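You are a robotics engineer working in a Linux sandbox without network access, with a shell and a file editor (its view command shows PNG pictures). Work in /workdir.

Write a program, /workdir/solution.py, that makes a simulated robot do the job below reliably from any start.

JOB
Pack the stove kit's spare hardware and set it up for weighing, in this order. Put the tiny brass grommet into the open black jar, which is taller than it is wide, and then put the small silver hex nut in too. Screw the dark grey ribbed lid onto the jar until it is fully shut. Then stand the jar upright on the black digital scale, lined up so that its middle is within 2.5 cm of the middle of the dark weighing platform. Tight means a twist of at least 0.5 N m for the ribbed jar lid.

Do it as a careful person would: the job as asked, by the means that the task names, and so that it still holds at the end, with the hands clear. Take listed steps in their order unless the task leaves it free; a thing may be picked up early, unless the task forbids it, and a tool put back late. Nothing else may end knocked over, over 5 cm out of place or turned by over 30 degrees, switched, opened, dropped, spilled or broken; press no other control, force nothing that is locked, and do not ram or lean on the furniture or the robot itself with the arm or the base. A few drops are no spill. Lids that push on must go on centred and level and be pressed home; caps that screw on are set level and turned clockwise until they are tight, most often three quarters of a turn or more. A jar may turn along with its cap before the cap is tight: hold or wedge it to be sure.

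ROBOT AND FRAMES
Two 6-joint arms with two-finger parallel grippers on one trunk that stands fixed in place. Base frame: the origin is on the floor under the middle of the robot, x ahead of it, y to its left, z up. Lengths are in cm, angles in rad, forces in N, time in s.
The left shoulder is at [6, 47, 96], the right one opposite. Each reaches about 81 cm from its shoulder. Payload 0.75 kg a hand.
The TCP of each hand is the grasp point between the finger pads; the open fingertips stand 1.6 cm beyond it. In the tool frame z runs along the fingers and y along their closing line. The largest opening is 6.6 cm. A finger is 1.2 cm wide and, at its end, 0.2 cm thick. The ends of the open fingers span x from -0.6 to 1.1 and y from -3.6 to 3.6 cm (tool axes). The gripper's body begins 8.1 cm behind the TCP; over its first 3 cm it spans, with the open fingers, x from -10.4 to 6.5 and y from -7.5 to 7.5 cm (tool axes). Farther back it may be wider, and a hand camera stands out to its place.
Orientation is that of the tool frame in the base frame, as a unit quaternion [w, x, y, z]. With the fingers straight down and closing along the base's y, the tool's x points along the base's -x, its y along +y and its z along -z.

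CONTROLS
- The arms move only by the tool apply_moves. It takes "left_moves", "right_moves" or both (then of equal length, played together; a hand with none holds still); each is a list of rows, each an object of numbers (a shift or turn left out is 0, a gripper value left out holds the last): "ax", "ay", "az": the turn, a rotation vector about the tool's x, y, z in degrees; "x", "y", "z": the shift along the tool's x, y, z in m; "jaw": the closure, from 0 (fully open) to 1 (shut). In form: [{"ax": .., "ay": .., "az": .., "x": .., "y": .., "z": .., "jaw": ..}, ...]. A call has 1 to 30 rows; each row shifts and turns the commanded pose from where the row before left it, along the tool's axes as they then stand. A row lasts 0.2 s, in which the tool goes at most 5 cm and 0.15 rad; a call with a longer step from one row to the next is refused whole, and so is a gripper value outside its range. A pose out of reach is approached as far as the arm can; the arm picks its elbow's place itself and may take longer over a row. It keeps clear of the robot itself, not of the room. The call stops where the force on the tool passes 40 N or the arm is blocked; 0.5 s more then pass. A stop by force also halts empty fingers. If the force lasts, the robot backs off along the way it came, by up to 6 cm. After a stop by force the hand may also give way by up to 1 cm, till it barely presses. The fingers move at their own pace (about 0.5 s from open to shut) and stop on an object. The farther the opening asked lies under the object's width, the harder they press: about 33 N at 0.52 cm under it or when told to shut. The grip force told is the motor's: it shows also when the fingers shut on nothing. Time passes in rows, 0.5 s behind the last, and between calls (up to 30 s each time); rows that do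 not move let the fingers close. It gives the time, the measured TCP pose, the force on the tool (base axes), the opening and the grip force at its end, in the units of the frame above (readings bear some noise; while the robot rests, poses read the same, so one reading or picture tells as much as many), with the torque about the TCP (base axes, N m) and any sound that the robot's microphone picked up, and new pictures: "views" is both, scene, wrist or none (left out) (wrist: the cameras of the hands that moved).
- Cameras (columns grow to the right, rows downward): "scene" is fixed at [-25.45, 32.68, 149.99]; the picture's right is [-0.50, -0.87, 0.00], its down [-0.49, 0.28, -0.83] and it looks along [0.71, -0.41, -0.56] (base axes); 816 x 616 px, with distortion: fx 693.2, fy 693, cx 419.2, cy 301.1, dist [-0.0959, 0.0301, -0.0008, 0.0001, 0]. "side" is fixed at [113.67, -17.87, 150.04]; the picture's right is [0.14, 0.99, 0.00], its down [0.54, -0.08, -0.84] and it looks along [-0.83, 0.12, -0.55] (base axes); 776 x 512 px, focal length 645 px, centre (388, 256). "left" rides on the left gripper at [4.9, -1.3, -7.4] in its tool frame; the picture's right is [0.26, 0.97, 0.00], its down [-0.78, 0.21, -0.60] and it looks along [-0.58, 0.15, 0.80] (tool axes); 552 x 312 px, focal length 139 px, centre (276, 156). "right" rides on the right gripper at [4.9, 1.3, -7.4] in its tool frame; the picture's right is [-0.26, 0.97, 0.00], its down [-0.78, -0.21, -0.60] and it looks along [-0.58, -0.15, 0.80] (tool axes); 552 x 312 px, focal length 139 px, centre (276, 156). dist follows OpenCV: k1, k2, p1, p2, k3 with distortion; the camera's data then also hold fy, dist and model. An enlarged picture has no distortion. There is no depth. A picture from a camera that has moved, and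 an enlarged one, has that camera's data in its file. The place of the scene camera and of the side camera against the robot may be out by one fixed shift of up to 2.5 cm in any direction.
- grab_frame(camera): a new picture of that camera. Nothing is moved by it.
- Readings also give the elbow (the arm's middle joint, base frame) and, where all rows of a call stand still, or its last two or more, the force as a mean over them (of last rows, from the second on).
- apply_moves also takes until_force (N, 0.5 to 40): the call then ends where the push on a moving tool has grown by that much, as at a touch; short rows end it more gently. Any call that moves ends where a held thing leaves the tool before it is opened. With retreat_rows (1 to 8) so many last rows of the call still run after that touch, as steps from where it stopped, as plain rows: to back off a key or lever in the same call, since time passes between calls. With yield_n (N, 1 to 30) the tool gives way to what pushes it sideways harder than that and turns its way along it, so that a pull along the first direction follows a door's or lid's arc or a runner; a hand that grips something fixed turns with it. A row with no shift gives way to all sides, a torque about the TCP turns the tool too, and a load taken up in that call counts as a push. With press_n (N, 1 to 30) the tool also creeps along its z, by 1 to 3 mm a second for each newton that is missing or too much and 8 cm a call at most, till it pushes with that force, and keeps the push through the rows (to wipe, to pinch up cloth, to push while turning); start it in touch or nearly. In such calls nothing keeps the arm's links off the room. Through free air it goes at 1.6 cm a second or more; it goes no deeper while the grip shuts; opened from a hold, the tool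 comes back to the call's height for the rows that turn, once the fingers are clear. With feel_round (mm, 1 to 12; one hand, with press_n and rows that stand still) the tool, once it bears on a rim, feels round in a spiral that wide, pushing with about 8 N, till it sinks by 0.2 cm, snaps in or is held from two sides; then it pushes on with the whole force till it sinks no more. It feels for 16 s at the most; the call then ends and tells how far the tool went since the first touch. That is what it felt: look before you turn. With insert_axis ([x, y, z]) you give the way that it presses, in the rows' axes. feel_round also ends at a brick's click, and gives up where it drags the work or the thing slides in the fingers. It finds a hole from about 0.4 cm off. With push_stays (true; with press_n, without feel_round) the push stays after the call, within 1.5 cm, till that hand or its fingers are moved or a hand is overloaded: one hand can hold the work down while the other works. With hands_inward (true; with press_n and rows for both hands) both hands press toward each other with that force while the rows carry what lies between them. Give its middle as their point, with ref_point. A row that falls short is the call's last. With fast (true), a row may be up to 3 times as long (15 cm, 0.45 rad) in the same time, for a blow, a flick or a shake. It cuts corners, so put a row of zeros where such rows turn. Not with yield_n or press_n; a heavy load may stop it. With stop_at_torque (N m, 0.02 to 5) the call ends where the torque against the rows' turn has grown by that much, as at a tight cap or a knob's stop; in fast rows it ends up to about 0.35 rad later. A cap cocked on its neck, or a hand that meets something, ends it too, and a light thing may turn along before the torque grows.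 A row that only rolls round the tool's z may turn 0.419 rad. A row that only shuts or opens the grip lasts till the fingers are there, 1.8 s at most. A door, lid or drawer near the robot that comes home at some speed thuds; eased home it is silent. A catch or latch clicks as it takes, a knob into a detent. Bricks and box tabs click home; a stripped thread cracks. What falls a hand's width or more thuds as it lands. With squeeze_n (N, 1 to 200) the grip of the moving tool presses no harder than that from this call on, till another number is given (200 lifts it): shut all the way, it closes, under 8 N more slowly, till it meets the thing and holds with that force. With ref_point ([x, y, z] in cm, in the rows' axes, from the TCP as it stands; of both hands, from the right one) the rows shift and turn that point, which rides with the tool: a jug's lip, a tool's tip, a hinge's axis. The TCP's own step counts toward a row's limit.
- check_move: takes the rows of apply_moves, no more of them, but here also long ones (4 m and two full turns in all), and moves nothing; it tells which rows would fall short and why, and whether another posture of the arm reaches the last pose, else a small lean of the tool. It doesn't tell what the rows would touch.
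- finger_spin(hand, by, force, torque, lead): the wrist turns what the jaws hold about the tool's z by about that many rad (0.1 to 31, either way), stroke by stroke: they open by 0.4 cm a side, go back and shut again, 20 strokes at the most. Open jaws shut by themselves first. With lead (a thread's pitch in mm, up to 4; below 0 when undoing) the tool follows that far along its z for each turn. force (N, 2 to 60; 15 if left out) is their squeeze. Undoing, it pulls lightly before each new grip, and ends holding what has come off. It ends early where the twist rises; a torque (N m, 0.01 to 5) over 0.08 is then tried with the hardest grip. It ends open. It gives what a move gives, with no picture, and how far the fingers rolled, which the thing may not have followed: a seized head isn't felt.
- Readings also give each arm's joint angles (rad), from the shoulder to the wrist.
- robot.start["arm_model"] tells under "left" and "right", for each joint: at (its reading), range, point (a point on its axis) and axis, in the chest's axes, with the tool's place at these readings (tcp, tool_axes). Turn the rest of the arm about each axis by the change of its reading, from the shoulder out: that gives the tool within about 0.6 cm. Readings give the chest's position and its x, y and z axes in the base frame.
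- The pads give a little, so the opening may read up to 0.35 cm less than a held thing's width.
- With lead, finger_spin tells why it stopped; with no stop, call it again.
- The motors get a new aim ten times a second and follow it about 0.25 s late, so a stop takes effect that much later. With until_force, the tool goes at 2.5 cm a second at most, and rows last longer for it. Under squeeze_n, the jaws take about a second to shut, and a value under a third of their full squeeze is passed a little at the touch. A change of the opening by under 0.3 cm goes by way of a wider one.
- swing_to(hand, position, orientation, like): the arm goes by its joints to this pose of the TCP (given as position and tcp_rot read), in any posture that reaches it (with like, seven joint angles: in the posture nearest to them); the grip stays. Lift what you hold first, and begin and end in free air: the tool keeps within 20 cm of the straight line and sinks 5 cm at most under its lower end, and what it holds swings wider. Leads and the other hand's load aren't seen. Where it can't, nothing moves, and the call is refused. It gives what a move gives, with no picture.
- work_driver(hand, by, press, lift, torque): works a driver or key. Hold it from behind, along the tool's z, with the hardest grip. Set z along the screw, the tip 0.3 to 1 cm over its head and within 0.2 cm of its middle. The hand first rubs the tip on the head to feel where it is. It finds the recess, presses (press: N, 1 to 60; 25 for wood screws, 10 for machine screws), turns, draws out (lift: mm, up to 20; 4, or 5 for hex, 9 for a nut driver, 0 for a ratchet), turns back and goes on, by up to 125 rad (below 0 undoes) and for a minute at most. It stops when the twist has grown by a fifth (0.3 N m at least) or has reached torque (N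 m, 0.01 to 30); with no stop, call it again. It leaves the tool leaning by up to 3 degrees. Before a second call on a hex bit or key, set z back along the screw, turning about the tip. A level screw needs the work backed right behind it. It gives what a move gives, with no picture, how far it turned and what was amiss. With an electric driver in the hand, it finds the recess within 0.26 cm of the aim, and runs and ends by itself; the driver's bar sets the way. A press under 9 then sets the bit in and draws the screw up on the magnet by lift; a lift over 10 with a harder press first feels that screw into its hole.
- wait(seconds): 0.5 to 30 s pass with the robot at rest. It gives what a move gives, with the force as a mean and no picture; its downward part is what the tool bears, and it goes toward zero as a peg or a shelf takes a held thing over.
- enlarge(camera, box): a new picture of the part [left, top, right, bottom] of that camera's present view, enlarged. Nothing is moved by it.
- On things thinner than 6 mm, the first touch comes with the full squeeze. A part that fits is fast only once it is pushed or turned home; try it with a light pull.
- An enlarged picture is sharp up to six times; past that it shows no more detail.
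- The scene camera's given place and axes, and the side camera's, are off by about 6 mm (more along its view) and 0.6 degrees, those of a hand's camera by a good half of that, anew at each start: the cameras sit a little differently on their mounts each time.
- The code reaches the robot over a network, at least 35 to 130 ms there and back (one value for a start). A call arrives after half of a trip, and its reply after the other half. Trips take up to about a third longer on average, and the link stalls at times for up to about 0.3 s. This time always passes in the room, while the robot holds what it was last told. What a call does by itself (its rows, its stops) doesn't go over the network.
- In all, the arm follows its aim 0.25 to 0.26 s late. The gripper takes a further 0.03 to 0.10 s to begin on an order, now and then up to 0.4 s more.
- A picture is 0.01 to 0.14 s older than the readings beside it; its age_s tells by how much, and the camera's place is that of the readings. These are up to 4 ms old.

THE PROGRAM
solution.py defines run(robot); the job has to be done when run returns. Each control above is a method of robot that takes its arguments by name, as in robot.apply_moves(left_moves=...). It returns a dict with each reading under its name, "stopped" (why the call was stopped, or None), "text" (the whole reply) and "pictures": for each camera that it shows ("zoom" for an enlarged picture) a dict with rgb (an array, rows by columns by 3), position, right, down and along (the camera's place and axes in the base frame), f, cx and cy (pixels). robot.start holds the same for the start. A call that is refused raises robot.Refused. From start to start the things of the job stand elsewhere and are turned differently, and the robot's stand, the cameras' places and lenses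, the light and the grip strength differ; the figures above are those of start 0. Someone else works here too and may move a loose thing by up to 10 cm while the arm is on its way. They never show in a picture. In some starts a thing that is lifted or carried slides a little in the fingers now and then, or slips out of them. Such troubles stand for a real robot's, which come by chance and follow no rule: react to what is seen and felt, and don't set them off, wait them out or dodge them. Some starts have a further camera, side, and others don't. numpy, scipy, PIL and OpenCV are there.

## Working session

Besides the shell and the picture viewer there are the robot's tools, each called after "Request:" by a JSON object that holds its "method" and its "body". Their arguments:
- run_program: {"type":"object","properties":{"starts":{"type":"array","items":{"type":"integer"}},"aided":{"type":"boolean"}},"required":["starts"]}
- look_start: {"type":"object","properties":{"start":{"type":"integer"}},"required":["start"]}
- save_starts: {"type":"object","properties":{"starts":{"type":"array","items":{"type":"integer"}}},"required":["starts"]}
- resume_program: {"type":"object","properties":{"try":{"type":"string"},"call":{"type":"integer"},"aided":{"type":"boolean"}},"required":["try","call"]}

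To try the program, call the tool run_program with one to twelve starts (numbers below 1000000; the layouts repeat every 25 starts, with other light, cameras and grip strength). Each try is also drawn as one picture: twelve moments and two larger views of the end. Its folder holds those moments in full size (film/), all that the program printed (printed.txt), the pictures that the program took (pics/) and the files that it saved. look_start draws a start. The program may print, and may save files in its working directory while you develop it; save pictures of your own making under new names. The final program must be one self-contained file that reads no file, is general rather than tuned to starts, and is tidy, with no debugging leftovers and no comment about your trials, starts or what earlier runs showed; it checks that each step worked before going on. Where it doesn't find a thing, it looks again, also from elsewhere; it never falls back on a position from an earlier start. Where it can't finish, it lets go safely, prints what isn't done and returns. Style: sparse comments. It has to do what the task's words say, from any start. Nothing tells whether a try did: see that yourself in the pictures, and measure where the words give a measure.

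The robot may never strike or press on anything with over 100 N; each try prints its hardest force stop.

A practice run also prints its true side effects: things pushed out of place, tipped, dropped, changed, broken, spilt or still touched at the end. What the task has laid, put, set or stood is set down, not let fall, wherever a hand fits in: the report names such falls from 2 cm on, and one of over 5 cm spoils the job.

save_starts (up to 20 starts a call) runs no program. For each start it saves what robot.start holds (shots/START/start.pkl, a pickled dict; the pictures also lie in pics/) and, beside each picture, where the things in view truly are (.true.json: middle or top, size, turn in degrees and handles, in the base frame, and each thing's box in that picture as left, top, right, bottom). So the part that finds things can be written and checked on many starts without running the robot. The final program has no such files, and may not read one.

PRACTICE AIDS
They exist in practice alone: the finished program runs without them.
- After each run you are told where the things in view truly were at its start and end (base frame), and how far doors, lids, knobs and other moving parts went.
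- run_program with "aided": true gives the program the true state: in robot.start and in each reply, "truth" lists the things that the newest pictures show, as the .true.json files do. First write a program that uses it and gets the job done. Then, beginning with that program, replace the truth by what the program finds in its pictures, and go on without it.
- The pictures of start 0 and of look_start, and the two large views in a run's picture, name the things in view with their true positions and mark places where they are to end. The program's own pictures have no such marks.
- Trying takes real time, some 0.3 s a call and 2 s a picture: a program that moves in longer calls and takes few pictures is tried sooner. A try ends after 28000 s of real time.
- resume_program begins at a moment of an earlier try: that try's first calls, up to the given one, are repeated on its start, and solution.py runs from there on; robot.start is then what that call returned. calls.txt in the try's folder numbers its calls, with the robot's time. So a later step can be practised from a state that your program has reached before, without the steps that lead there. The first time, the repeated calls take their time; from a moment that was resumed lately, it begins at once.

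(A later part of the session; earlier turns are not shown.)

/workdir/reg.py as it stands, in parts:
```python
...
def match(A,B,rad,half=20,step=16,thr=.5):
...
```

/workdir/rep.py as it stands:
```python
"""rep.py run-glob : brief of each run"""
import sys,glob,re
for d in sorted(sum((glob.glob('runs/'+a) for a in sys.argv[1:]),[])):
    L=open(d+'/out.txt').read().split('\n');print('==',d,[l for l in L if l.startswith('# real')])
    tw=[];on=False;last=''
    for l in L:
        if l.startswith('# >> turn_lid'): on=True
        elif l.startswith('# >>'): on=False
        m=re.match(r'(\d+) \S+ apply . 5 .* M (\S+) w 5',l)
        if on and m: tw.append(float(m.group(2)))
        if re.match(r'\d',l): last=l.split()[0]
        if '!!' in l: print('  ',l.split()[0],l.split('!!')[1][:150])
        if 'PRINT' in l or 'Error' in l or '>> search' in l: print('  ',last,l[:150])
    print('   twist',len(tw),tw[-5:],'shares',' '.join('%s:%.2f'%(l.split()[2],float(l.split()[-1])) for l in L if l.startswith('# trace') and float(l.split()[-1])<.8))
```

Request:
{"method": "run_program", "body": {"starts": [22,5,9,6], "aided": true}}

```text
start 22: the program ran to its end; ended at 365 s after 230 calls; force stops 0; side effects: none; picture: runs/015_start22/film.png
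truly, at the start (base frame, cm): brass grommet middle [43.2, 27.0, 86.4], turned 43.0 degrees; black parts jar middle [32.0, 17.9, 89.8], turned 21.0 degrees; nut middle [26.0, 13.6, 86.4], turned -9.0 degrees; scale platform top [62.2, 14.0, 87.8], turned -90.0 degrees; shallow black cup middle [52.8, 31.6, 87.1], turned -90.0 degrees; aluminium pot middle [61.1, 31.3, 89.1], turned -90.0 degrees; scale power button middle [54.2, 18.3, 87.6], slid to -0.0 (shut 0.0, open 0.2); aluminium heat sheet middle [59.4, 38.0, 86.1], turned -90.0 degrees; small mesh pot stand middle [63.9, 41.8, 88.0], turned -62.0 degrees; scale tare button middle [54.2, 9.7, 87.6], slid to -0.0 (shut 0.0, open 0.2); black digital scale middle [60.0, 14.0, 86.9], turned -90.0 degrees; sponge middle [54.0, -31.5, 87.6]; ribbed jar lid middle [43.0, 3.0, 86.8], turned -90.0 degrees; thermometer probe middle [75.6, 27.2, 98.1], turned -90.0 degrees; clear water bottle middle [75.2, 27.9, 95.8], turned -90.0 degrees; braided probe lead middle [76.3, 26.2, 93.7]
truly, at the end (base frame, cm): brass grommet middle [62.6, 14.6, 88.6], turned 38.0 degrees; black parts jar middle [62.3, 13.9, 91.6], turned 39.0 degrees; nut middle [62.2, 13.7, 89.0], turned -76.0 degrees; scale platform top [62.2, 14.0, 87.8], turned -90.0 degrees; shallow black cup middle [52.8, 31.6, 87.1], turned -90.0 degrees; sponge middle [54.0, -31.5, 87.6]; teaspoon middle [50.5, -15.0, 86.7], turned -87.0 degrees; scale power button middle [54.2, 18.3, 87.6], slid to -0.0 (shut 0.0, open 0.2); aluminium heat sheet middle [59.4, 38.0, 86.1], turned -90.0 degrees; aluminium pot middle [61.1, 31.3, 89.1], turned -90.0 degrees; small mesh pot stand middle [63.9, 41.8, 88.0], turned -62.0 degrees; scale tare button middle [54.2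, 9.7, 87.6], slid to -0.0 (shut 0.0, open 0.2); ribbed jar lid middle [62.3, 13.9, 94.9], turned 24.0 degrees
truly, parts that move: scale power button slides from 0 (shut) to 2 (open) mm: -0 at the start, -0 to -0 on the way, -0 at the end; scale tare button slides from 0 (shut) to 2 (open) mm: -0 at the start, -0 to -0 on the way, -0 at the end; thermometer power button slides from 0 (shut) to 2 (open) mm: -0 at the start, -0 to -0 on the way, -0 at the end; thermometer unit button slides from 0 (shut) to 2 (open) mm: -0 at the start, -0 to -0 on the way, -0 at the end; kit bin lid turns from 0 (shut) to 110 (open) degrees: -0 at the start, -0 to -0 on the way, -0 at the end
The job is done.

start 5: the program ran to its end; ended at 267 s after 168 calls; force stops 0; side effects: none; picture: runs/015_start5/film.png
truly, at the start (base frame, cm): brass grommet middle [31.3, 22.3, 86.4], turned -20.0 degrees; black parts jar middle [39.1, 15.5, 89.8], turned 169.0 degrees; nut middle [35.7, 4.6, 86.4], turned -164.0 degrees; scale platform top [62.2, 14.0, 87.8], turned -90.0 degrees; ribbed jar lid middle [43.0, 3.0, 86.8], turned -90.0 degrees; teaspoon middle [50.5, -15.0, 86.7], turned -87.0 degrees; scale power button middle [54.2, 18.3, 87.6], slid to -0.0 (shut 0.0, open 0.2); scale tare button middle [54.2, 9.7, 87.6], slid to -0.0 (shut 0.0, open 0.2); shallow black cup middle [52.8, 31.6, 87.1], turned -90.0 degrees; enamel mug middle [60.0, -12.0, 90.0], turned -120.0 degrees; black digital scale middle [60.0, 14.0, 86.9], turned -90.0 degrees; aluminium pot middle [61.1, 31.3, 89.1], turned -90.0 degrees; white bottle cap middle [64.0, 0.5, 86.7], turned -90.0 degrees; sponge middle [54.0, -31.5, 87.6]; aluminium heat sheet middle [59.4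, 38.0, 86.1], turned -90.0 degrees
truly, at the end (base frame, cm): brass grommet middle [39.3, 14.4, 86.8], turned -18.0 degrees; black parts jar middle [39.2, 15.5, 89.8], turned 170.0 degrees; nut middle [39.1, 16.3, 86.8], turned -175.0 degrees; scale platform top [62.2, 14.0, 87.8], turned -90.0 degrees; ribbed jar lid middle [39.4, 15.4, 93.8], turned -86.0 degrees; sponge middle [54.0, -31.5, 87.6]; shallow black cup middle [52.8, 31.6, 87.1], turned -90.0 degrees; teaspoon middle [50.5, -15.0, 86.7], turned -87.0 degrees; scale power button middle [54.2, 18.3, 87.6], slid to -0.0 (shut 0.0, open 0.2); aluminium heat sheet middle [59.4, 38.0, 86.1], turned -90.0 degrees; aluminium pot middle [61.1, 31.3, 89.1], turned -90.0 degrees; small mesh pot stand middle [63.9, 41.8, 88.0], turned -62.0 degrees; scale tare button middle [54.2, 9.7, 87.6], slid to -0.0 (shut 0.0, open 0.2)
truly, parts that move: scale power button slides from 0 (shut) to 2 (open) mm: -0 at the start, -0 to -0 on the way, -0 at the end; scale tare button slides from 0 (shut) to 2 (open) mm: -0 at the start, -0 to -0 on the way, -0 at the end; thermometer power button slides from 0 (shut) to 2 (open) mm: -0 at the start, -0 to -0 on the way, -0 at the end; thermometer unit button slides from 0 (shut) to 2 (open) mm: -0 at the start, -0 to -0 on the way, -0 at the end
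Trouble: the lid sits askew.
Trouble: the lid wasn't found.
Not done: setting the lid on; screwing the lid tight; standing the jar on the scale.

start 9: the program ran to its end; ended at 455 s after 309 calls; force stops 0; side effects: none; picture: runs/015_start9/film.png
truly, at the start (base frame, cm): brass grommet middle [32.5, 13.2, 86.4], turned 161.0 degrees; black parts jar middle [33.1, -2.9, 89.8], turned 35.0 degrees; nut middle [40.1, -10.2, 86.4], turned 139.0 degrees; scale platform top [62.2, -6.0, 87.8], turned -90.0 degrees; ribbed jar lid middle [43.0, -17.0, 86.8], turned -90.0 degrees; shallow black cup middle [52.8, 11.6, 87.1], turned -90.0 degrees; scale tare button middle [54.2, -10.3, 87.6], slid to -0.0 (shut 0.0, open 0.2); scale power button middle [54.2, -1.7, 87.6], slid to -0.0 (shut 0.0, open 0.2); teaspoon middle [50.5, -35.0, 86.7], turned -87.0 degrees; aluminium pot middle [61.1, 11.3, 89.1], turned -90.0 degrees; enamel mug middle [60.0, -32.0, 90.0], turned -120.0 degrees; aluminium heat sheet middle [59.4, 17.9, 86.1], turned -90.0 degrees; black digital scale middle [60.0, -6.0, 86.9], turned -90.0 degrees; white bottle cap middle [64.0, -19.5, 86.7], turned -90.0 degrees
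truly, at the end (base frame, cm): brass grommet middle [33.2, -2.7, 86.8], turned 130.0 degrees; black parts jar middle [32.9, -3.2, 89.8], turned 35.0 degrees; nut middle [34.1, -1.7, 87.2], turned -36.0 degrees; scale platform top [62.2, -6.0, 87.8], turned -90.0 degrees; teaspoon middle [50.5, -35.0, 86.7], turned -87.0 degrees; ribbed jar lid middle [45.5, -14.7, 86.8], turned -91.0 degrees; sponge middle [54.0, -51.5, 87.6]; enamel mug middle [60.0, -32.0, 90.0], turned -120.0 degrees; square mesh trivet middle [59.5, 44.5, 86.1], turned -82.0 degrees; shallow black cup middle [52.8, 11.6, 87.1], turned -90.0 degrees; lighter trigger middle [51.7, 64.0, 88.1], slid to -0.0 (shut 0.0, open 0.3); aluminium heat sheet middle [59.4, 17.9, 86.1], turned -90.0 degrees; scale tare button middle [54.2, -10.3, 87.6], slid to -0.0 (shut 0.0, open 0.2)
truly, parts that move: scale tare button slides from 0 (shut) to 2 (open) mm: -0 at the start, -0 to -0 on the way, -0 at the end; scale power button slides from 0 (shut) to 2 (open) mm: -0 at the start, -0 to -0 on the way, -0 at the end; lighter trigger slides from 0 (shut) to 3 (open) mm: -0 at the start, -0 to -0 on the way, -0 at the end; thermometer unit button slides from 0 (shut) to 2 (open) mm: -0 at the start, -0 to -0 on the way, -0 at the end; thermometer power button slides from 0 (shut) to 2 (open) mm: -0 at the start, -0 to -0 on the way, -0 at the end
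Trouble: the grommet wasn't gripped well.
Trouble: the grommet wasn't gripped well.
Trouble: the grommet wasn't gripped well.
Trouble: the grommet isn't where it was.
Trouble: the right arm can't reach [33.5 -2.5 97.3].
Trouble: the lid didn't go down over the neck.
Trouble: the right arm can't reach [33.6 -2.5 97.6].
Trouble: the lid didn't go down over the neck.
Trouble: the lid didn't go down over the neck.
Not done: setting the lid on; screwing the lid tight; standing the jar on the scale.

start 6: the program ran to its end; ended at 633 s after 465 calls; force stops 0; side effects: none; picture: runs/015_start6/film.png
truly, at the start (base frame, cm): brass grommet middle [34.1, 15.8, 86.4], turned -106.0 degrees; black parts jar middle [48.9, 13.7, 89.8], turned -95.0 degrees; nut middle [36.8, 7.3, 86.4], turned 165.0 degrees; scale platform top [67.2, 14.0, 87.8], turned -90.0 degrees; shallow black cup middle [57.8, 31.6, 87.1], turned -90.0 degrees; scale power button middle [59.2, 18.3, 87.6], slid to -0.0 (shut 0.0, open 0.2); ribbed jar lid middle [48.0, 3.0, 86.8], turned -90.0 degrees; scale tare button middle [59.2, 9.7, 87.6], slid to -0.0 (shut 0.0, open 0.2); aluminium pot middle [66.1, 31.3, 89.1], turned -90.0 degrees; aluminium heat sheet middle [64.4, 38.0, 86.1], turned -90.0 degrees; black digital scale middle [65.0, 14.0, 86.9], turned -90.0 degrees; sponge middle [59.0, -31.5, 87.6]
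truly, at the end (base frame, cm): brass grommet middle [41.9, 13.0, 86.8], turned -111.0 degrees; black parts jar middle [42.0, 12.7, 89.8], turned -103.0 degrees; nut middle [42.1, 12.3, 87.2], turned 141.0 degrees; scale platform top [67.2, 14.0, 87.8], turned -90.0 degrees; ribbed jar lid middle [42.3, 12.6, 93.7], turned -88.0 degrees; sponge middle [59.0, -31.5, 87.6]; shallow black cup middle [57.8, 31.6, 87.1], turned -90.0 degrees; teaspoon middle [55.5, -15.0, 86.7], turned -87.0 degrees; scale power button middle [59.2, 18.3, 87.6], slid to -0.0 (shut 0.0, open 0.2); aluminium heat sheet middle [64.4, 38.0, 86.1], turned -90.0 degrees
truly, parts that move: scale power button slides from 0 (shut) to 2 (open) mm: -0 at the start, -0 to -0 on the way, -0 at the end; scale tare button slides from 0 (shut) to 2 (open) mm: -0 at the start, -0 to -0 on the way, -0 at the end; thermometer power button slides from 0 (shut) to 2 (open) mm: -0 at the start, -0 to -0 on the way, -0 at the end; thermometer unit button slides from 0 (shut) to 2 (open) mm: -0 at the start, -0 to -0 on the way, -0 at the end
Trouble: the nut wasn't gripped well.
Trouble: the nut isn't where it was.
Trouble: the lid sits askew.
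Trouble: the lid isn't where it was.
Trouble: the lid isn't where it was.
Trouble: the lid isn't where it was.
Trouble: the lid isn't where it was.
Not done: setting the lid on; screwing the lid tight; standing the jar on the scale.
```

```bash
cd /workdir; python3 rep.py '015*'
```

```text
== runs/015_start22 ['# real 543.9']
   230 # PRINT The job is done.
   twist 30 [0.13, 0.13, 0.47, 0.78, 1.04] shares 116:0.76 136:0.69 218:0.42 226:0.32
== runs/015_start5 ['# real 364.596']
   122 # PRINT Trouble: the lid sits askew.
   127 # >> search lid
   167 # PRINT Trouble: the lid wasn't found.
   168 # PRINT Not done: setting the lid on; screwing the lid tight; standing the jar on the scale.
   twist 0 [] shares 115:0.73 123:0.57 133:0.40 142:0.00 154:0.14 157:0.18
== runs/015_start6 ['# real 774.649']
   87 # PRINT Trouble: the nut wasn't gripped well.
   92 # PRINT Trouble: the nut isn't where it was.
   172 # PRINT Trouble: the lid sits askew.
   177 # >> search lid
   193 # >> search lid
   211 # >> search lid
   229 # >> search lid
   244 # PRINT Trouble: the lid isn't where it was.
   248 # >> search lid
   266 # >> search lid
   284 # >> search lid
   302 # >> search lid
   317 # PRINT Trouble: the lid isn't where it was.
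   321 # >> search lid
   339 # >> search lid
   357 # >> search lid
   375 # >> search lid
   390 # PRINT Trouble: the lid isn't where it was.
   394 # >> search lid
   412 # >> search lid
   430 # >> search lid
   448 # >> search lid
   463 # PRINT Trouble: the lid isn't where it was.
   465 # PRINT Not done: setting the lid on; screwing the lid tight; standing the jar on the scale.
   twist 0 [] shares 162:0.69 173:0.57 191:0.57 194:0.22 198:0.22 209:0.58 212:0.18 216:0.20 227:0.59 230:0.20 234:0.20 245:0.58 249:0.24 253:0.21 264:0.58 267:0.22 271:0.22 282:0.59 285:0.24 289:0.20 300:0.59 303:0.22 307:0.19 318:0.59 322:0.22 326:0.19 337:0.58 340:0.23 344:0.21 355:0.59 358:0.21 362:0.21 373:0.59 376:0.20 380:0.00 391:0.59 395:0.22 399:0.21 410:0.58 413:0.26 417:0.18 428:0.58 431:0.24 435:0.18 446:0.59 449:0.21 453:0.18 464:0.59
== runs/015_start9 ['# real 598.124']
   54 # PRINT Trouble: the grommet wasn't gripped well.
   66 # PRINT Trouble: the grommet wasn't gripped well.
   79 # PRINT Trouble: the grommet wasn't gripped well.
   84 # PRINT Trouble: the grommet isn't where it was.
   178 # PRINT Trouble: the right arm can't reach [33.5 -2.5 97.3].
   211 # PRINT Trouble: the lid didn't go down over the neck.
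   232 # PRINT Trouble: the right arm can't reach [33.6 -2.5 97.6].
   268 # PRINT Trouble: the lid didn't go down over the neck.
   299 # PRINT Trouble: the lid didn't go down over the neck.
   309 # PRINT Not done: setting the lid on; screwing the lid tight; standing the jar on the scale.
   twist 0 [] shares 179:0.71 204:0.72 233:0.70 260:0.64 291:0.64
```

```bash
cd /workdir; cat > seg.py <<'E'
"""seg.py run from to : condensed log between call numbers"""
import sys,glob,re
d=glob.glob('runs/'+sys.argv[1])[0];a,b=int(sys.argv[2]),int(sys.argv[3]);n=0;out=[]
for l in open(d+'/out.txt'):
    l=l.rstrip()
    if re.match(r'\d',l): n=int(l.split()[0])
    if not a<=n<=b or '>> bring' in l: continue
    if ' truth ' in l:
        for k in sys.argv[4:] or ('mmet','nut'): l=re.sub(r"\('%s'[^)]*\) ?"%k,'',l)
        l=l.replace("'",'').replace(', ',' ')
    m=re.match(r'(\d+) \S+ (apply|swing) (.) (\d+) .*F (\[.*?\]) M (\S+) w (\S+) (\S+)(.*)',l)
    if m: l='%s%s w%s%s'%(m.group(1),m.group(3),m.group(7),m.group(9));out.append(l);continue
    if l.startswith('#   '): out[-1:]=[(out[-1] if out else '')+' '+re.sub(r'\s+',' ',l[4:])];continue
    out.append(l)
print('\n'.join(out))
E
python3 seg.py 015_start5 100 122; echo; python3 seg.py 015_start6 147 172; echo; python3 seg.py 015_start9 160 211
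```

```text
100 truth ( jar [39.1 15.5 89.8] 169.0 0) ( lid [43.0 3.0 86.8] -90.0 0)
# cand lid [42.8  3. ] 0.87 [ 43.6 -10.6] 0.23
# cand jar [39.  15.2] 0.84 [67.8 41.4] 0.14
# cand nut [48.  19.6] 0.17 [ 47.6 -24.4] 0.05
# CHECKPOINT 3 call 100 time 165.5
# >> set_lid
# >> pick left lid
101l w6.58
102l w6.58 miss [-0.19 -0.07 -0.12] 0.004 h 11.285 q5 1.443
103 truth ( jar [39.1 15.5 89.8] 169.0 0) ( lid [43.0 3.0 86.8] -90.0 0)
# cand jar [48.8  9. ] 0.17 [47.8 13.2] 0.06
# cand lid [42.8  2.6] 0.87 [57.8 -8.6] 0.22
# trace 104 [0.205 0.09 ] 0.977
105l w6.58
106l w6.58 miss [ 0.1 -0.03 0.01] 0.004 h 4.047 q5 1.442 settled True [ 0.1 -0.03 0.01] 0.004
107l w6.58 miss [ 0.03 -0.01 0.12] 0.003 h 2.147 q5 1.384 settled True [ 0.03 -0.01 0.12] 0.003
108l w5.5
109l w5.5 miss [ 0.13 -0.06 -0.01] 0.003 h 3.474 q5 1.419
# >> over_jar left 12 0.002
110l w5.5 miss [ 0.08 -0.01 0.27] 0.009 h 12.731 q5 1.442
111l w5.5 miss [0.28 0.17 0.06] 0.006 h 13.539 q5 1.611
112 truth ( jar [39.1 15.5 89.8] 169.0 0) ( lid [42.1 12.3 98.3] -84.0 5)
# cand jar [39.2 15.2] 0.84 [52.2 11.2] 0.17
# trace 113 [0.009 0.008] 0.927
114 truth ( jar [39.1 15.5 89.8] 169.0 0) ( lid [42.1 12.4 98.3] -84.0 5)
# trace 115 [ 0.067 -0.116  0.22  -0.203] 0.726
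116l w5.5 miss [ 0.03 -0.04 0.44] 0.009 h 9.889 q5 1.571
117l w5.5
118l w5.5 settled True [-0.03 0.02 -0.07] 0.004
119l w5.5 miss [-0.06 0.04 -0.65] 0.017 h 9.286 q5 1.522
120l w6.59
# >> lid_on_jar left R(yaw -0.76 tilt 0.12)
121l w6.59 miss [ 0.06 -0.09 -0.03] 0.005 h 11.634 q5 1.611
122 truth ( jar [39.2 15.5 89.8] 170.0 0) ( lid [39.4 15.4 93.8] -86.0 17)
# trace 123 [-0.232 -0.057  0.386  0.093 -0.189] 0.568
# PRINT Trouble: the lid sits askew.
# >> recover

147l w6.6 miss [-0.13 -0.25 -0.1 ] 0.005 h 11.348 q5 1.347
148 truth ( jar [42.0 12.7 89.8] -102.0 0) ( lid [48.0 3.0 86.8] -90.0 0)
# cand jar [44.8 11.8] 0.16 [52.4 11.2] 0.09
# cand lid [48.   2.8] 0.87 [62.6 -8.4] 0.25
# trace 149 [0.157 0.069] 0.939
150l w6.6
151l w6.6 miss [0.07 0.07 0.16] 0.004 h 3.995 q5 1.323 settled True [0.07 0.07 0.16] 0.004
152l w6.6 miss [-0.05 0.12 -0.29] 0.006 h 2.644 q5 1.276
153l w6.6
154l w6.6 settled True [-0.01 0.08 0.01] 0.005
155l w5.49
156l w5.49 miss [ 0.04 -0.14 0.49] 0.011 h 3.067 q5 1.307
# >> over_jar left 12 0.398
157l w5.49 miss [ 0.03 -0.05 0.51] 0.013 h 12.486 q5 1.307
158l w5.49 miss [-0.09 0.16 0.3 ] 0.002 h 13.301 q5 1.658
159 truth ( jar [42.0 12.7 89.8] -102.0 0) ( lid [46.4 11.1 97.8] -87.0 11)
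# cand jar [42.2 12.6] 0.86 [60.2 11.2] 0.26
# trace 160 [0.103 0.082] 1.0
161 truth ( jar [42.0 12.7 89.8] -102.0 0) ( lid [46.4 11.1 97.8] -87.0 11)
# trace 162 [ 0.202 -0.073  0.451 -0.282] 0.685
163l w5.49 miss [-0.01 -0.08 -0.16] 0.005 h 10.955 q5 1.592
164l w5.49
165l w5.49
166l w5.49
167l w5.49
168l w5.49 settled True [-0.01 0.05 -0.02] 0.004
169l w5.49 miss [-0.18 0.02 -0.32] 0.008 h 9.415 q5 1.543
170l w6.62
# >> lid_on_jar left R(yaw -0.36 tilt 0.04)
171l w6.62 miss [ 0.03 -0.01 0.03] 0.005 h 11.574 q5 1.611
172 truth ( jar [42.0 12.7 89.8] -103.0 0) ( lid [42.3 12.6 93.7] -88.0 16)
# trace 173 [-0.281 -0.173  0.013  0.169 -0.333] 0.571
# PRINT Trouble: the lid sits askew.
# >> recover

160 truth ( jar [32.9 -3.1 89.8] 35.0 0) ( lid [43.0 -17.0 86.8] -90.0 0)
# cand lid [ 44.6 -15.2] 0.33 [ 62.4 -18.4] 0.24
# cand jar [33.2 -3. ] 0.84 [31.2 33.4] 0.32
# cand nut [ 62.6 -18.2] 0.17 [48.   0.2] 0.16
# CHECKPOINT 3 call 160 time 251.9
# >> set_lid
# >> pick right lid
161r w6.61
162r w6.61 miss [ 0.25 -0.2 0.09] 0.007 h 11.014 q5 1.484
163 truth ( jar [32.9 -3.1 89.8] 35.0 0) ( lid [43.0 -17.0 86.8] -90.0 0)
# cand jar [33.6 -3.8] 0.60 [35.  -7.8] 0.25
# cand lid [ 43.  -16.8] 0.87 [ 50.8 -38.4] 0.31
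# trace 164 [ 0.247 -0.029] 0.964
165r w6.61
166r w6.61 miss [0.03 0.24 0.06] 0.009 h 3.94 q5 1.272
167r w6.61
168r w6.61 settled True [0.07 0.01 0. ] 0.004
169r w6.61 miss [-0.19 -0.08 -0.16] 0.002 h 2.363 q5 1.23
170r w6.61
171r w6.61 settled True [-0.01 -0.1 0.02] 0.004
172r w5.43
173r w5.43 miss [-0.13 -0.2 -0.2 ] 0.012 h 3.605 q5 1.25
# >> over_jar right 12 -0.000
174r w5.43 miss [-0.08 -0.08 -0.03] 0.009 h 13.029 q5 1.531
175r w5.43 miss [ 0.02 -0.16 -0.01] 0.006 h 13.611 q5 1.522
176 truth ( jar [32.9 -3.1 89.8] 35.0 0) ( lid [35.4 1.0 98.5] -71.0 10)
# cand jar [33. -3.] 0.86 [23.8  6.4] 0.27
# trace 177 [0.167 0.011] 0.991
178 truth ( jar [32.9 -3.1 89.8] 35.0 0) ( lid [35.4 1.0 98.5] -71.0 10)
# trace 179 [-0.119  0.058  0.213 -0.359] 0.709
# PRINT Trouble: the right arm can't reach [33.5 -2.5 97.3].
# >> recover
# >> carry right [ 43.25 -16.83  86.37]
180r w5.43 miss [-0.09 -0.05 -0.25] 0.008 h 13.733 q5 1.95
# >> set_down right [ 43.25 -16.83  86.37]
181r w5.43 miss [0.05 0.12 0.08] 0.006 h 3.015 q5 1.798 settled True [0.05 0.12 0.08] 0.006
182r w5.43 miss [-0.01 0.08 -0.43] 0.005 h 3.025 q5 1.792
183r w6.62
184r w6.62 miss [-0.05 0.04 -0.1 ] 0.007 h 4.989 q5 1.847
185r w6.62 miss [-0.06 0.17 0.09] 0.007 h 12.908 q5 1.909
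# >> set_lid
# >> pick right lid
186r w6.62
187r w6.62 miss [0.18 0.17 0.2 ] 0.007 h 10.896 q5 1.478
188 truth ( jar [32.9 -3.1 89.8] 35.0 0) ( lid [43.6 -16.7 86.8] -91.0 0)
# cand jar [34.2 -5.2] 0.59 [67.8 -5.8] 0.16
# cand lid [ 43.6 -16.6] 0.87 [ 50.2 -38.4] 0.30
# trace 189 [0.28  0.126] 0.934
190r w6.62
191r w6.62 miss [0.24 0.2 0.17] 0.005 h 3.833 q5 1.281
192r w6.62
193r w6.62
194r w6.62 settled True [ 0.02 0. -0.05] 0.002
195r w6.62 miss [ 0.16 0.07 -0.08] 0.003 h 2.278 q5 1.239
196r w6.62 settled True [0.08 0.08 0.08] 0.003
197r w5.42
198r w5.41 miss [ 0.04 0.02 -0.16] 0.004 h 3.56 q5 1.271
# >> over_jar right 12 0.000
199r w5.41 miss [-0.05 0.07 -0.24] 0.007 h 13.245 q5 1.557
200r w5.41 miss [-0.13 -0.2 0. ] 0.006 h 13.599 q5 1.527
201 truth ( jar [32.9 -3.1 89.8] 35.0 0) ( lid [35.5 1.2 98.5] -71.0 11)
# cand jar [33.2 -3. ] 0.87 [24.   6.6] 0.25
# trace 202 [0.044 0.011] 1.0
203 truth ( jar [32.9 -3.1 89.8] 35.0 0) ( lid [35.5 1.2 98.5] -71.0 11)
# trace 204 [ 0.026  0.072  0.218 -0.236] 0.718
205r w5.42 miss [-0.27 -0.21 -0.65] 0.018 h 10.94 q5 2.105
206r w5.42
207r w5.42
208r w5.42
209r w5.42
210r w5.42 settled True [-0.03 0.01 0.07] 0.002
211r w5.38 miss [-0.06 -0.04 -1.43] 0.035 h 10.02 q5 1.953
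# PRINT Trouble: the lid didn't go down over the neck.
# >> recover
# >> carry right [ 43.88 -16.47  86.37]
```

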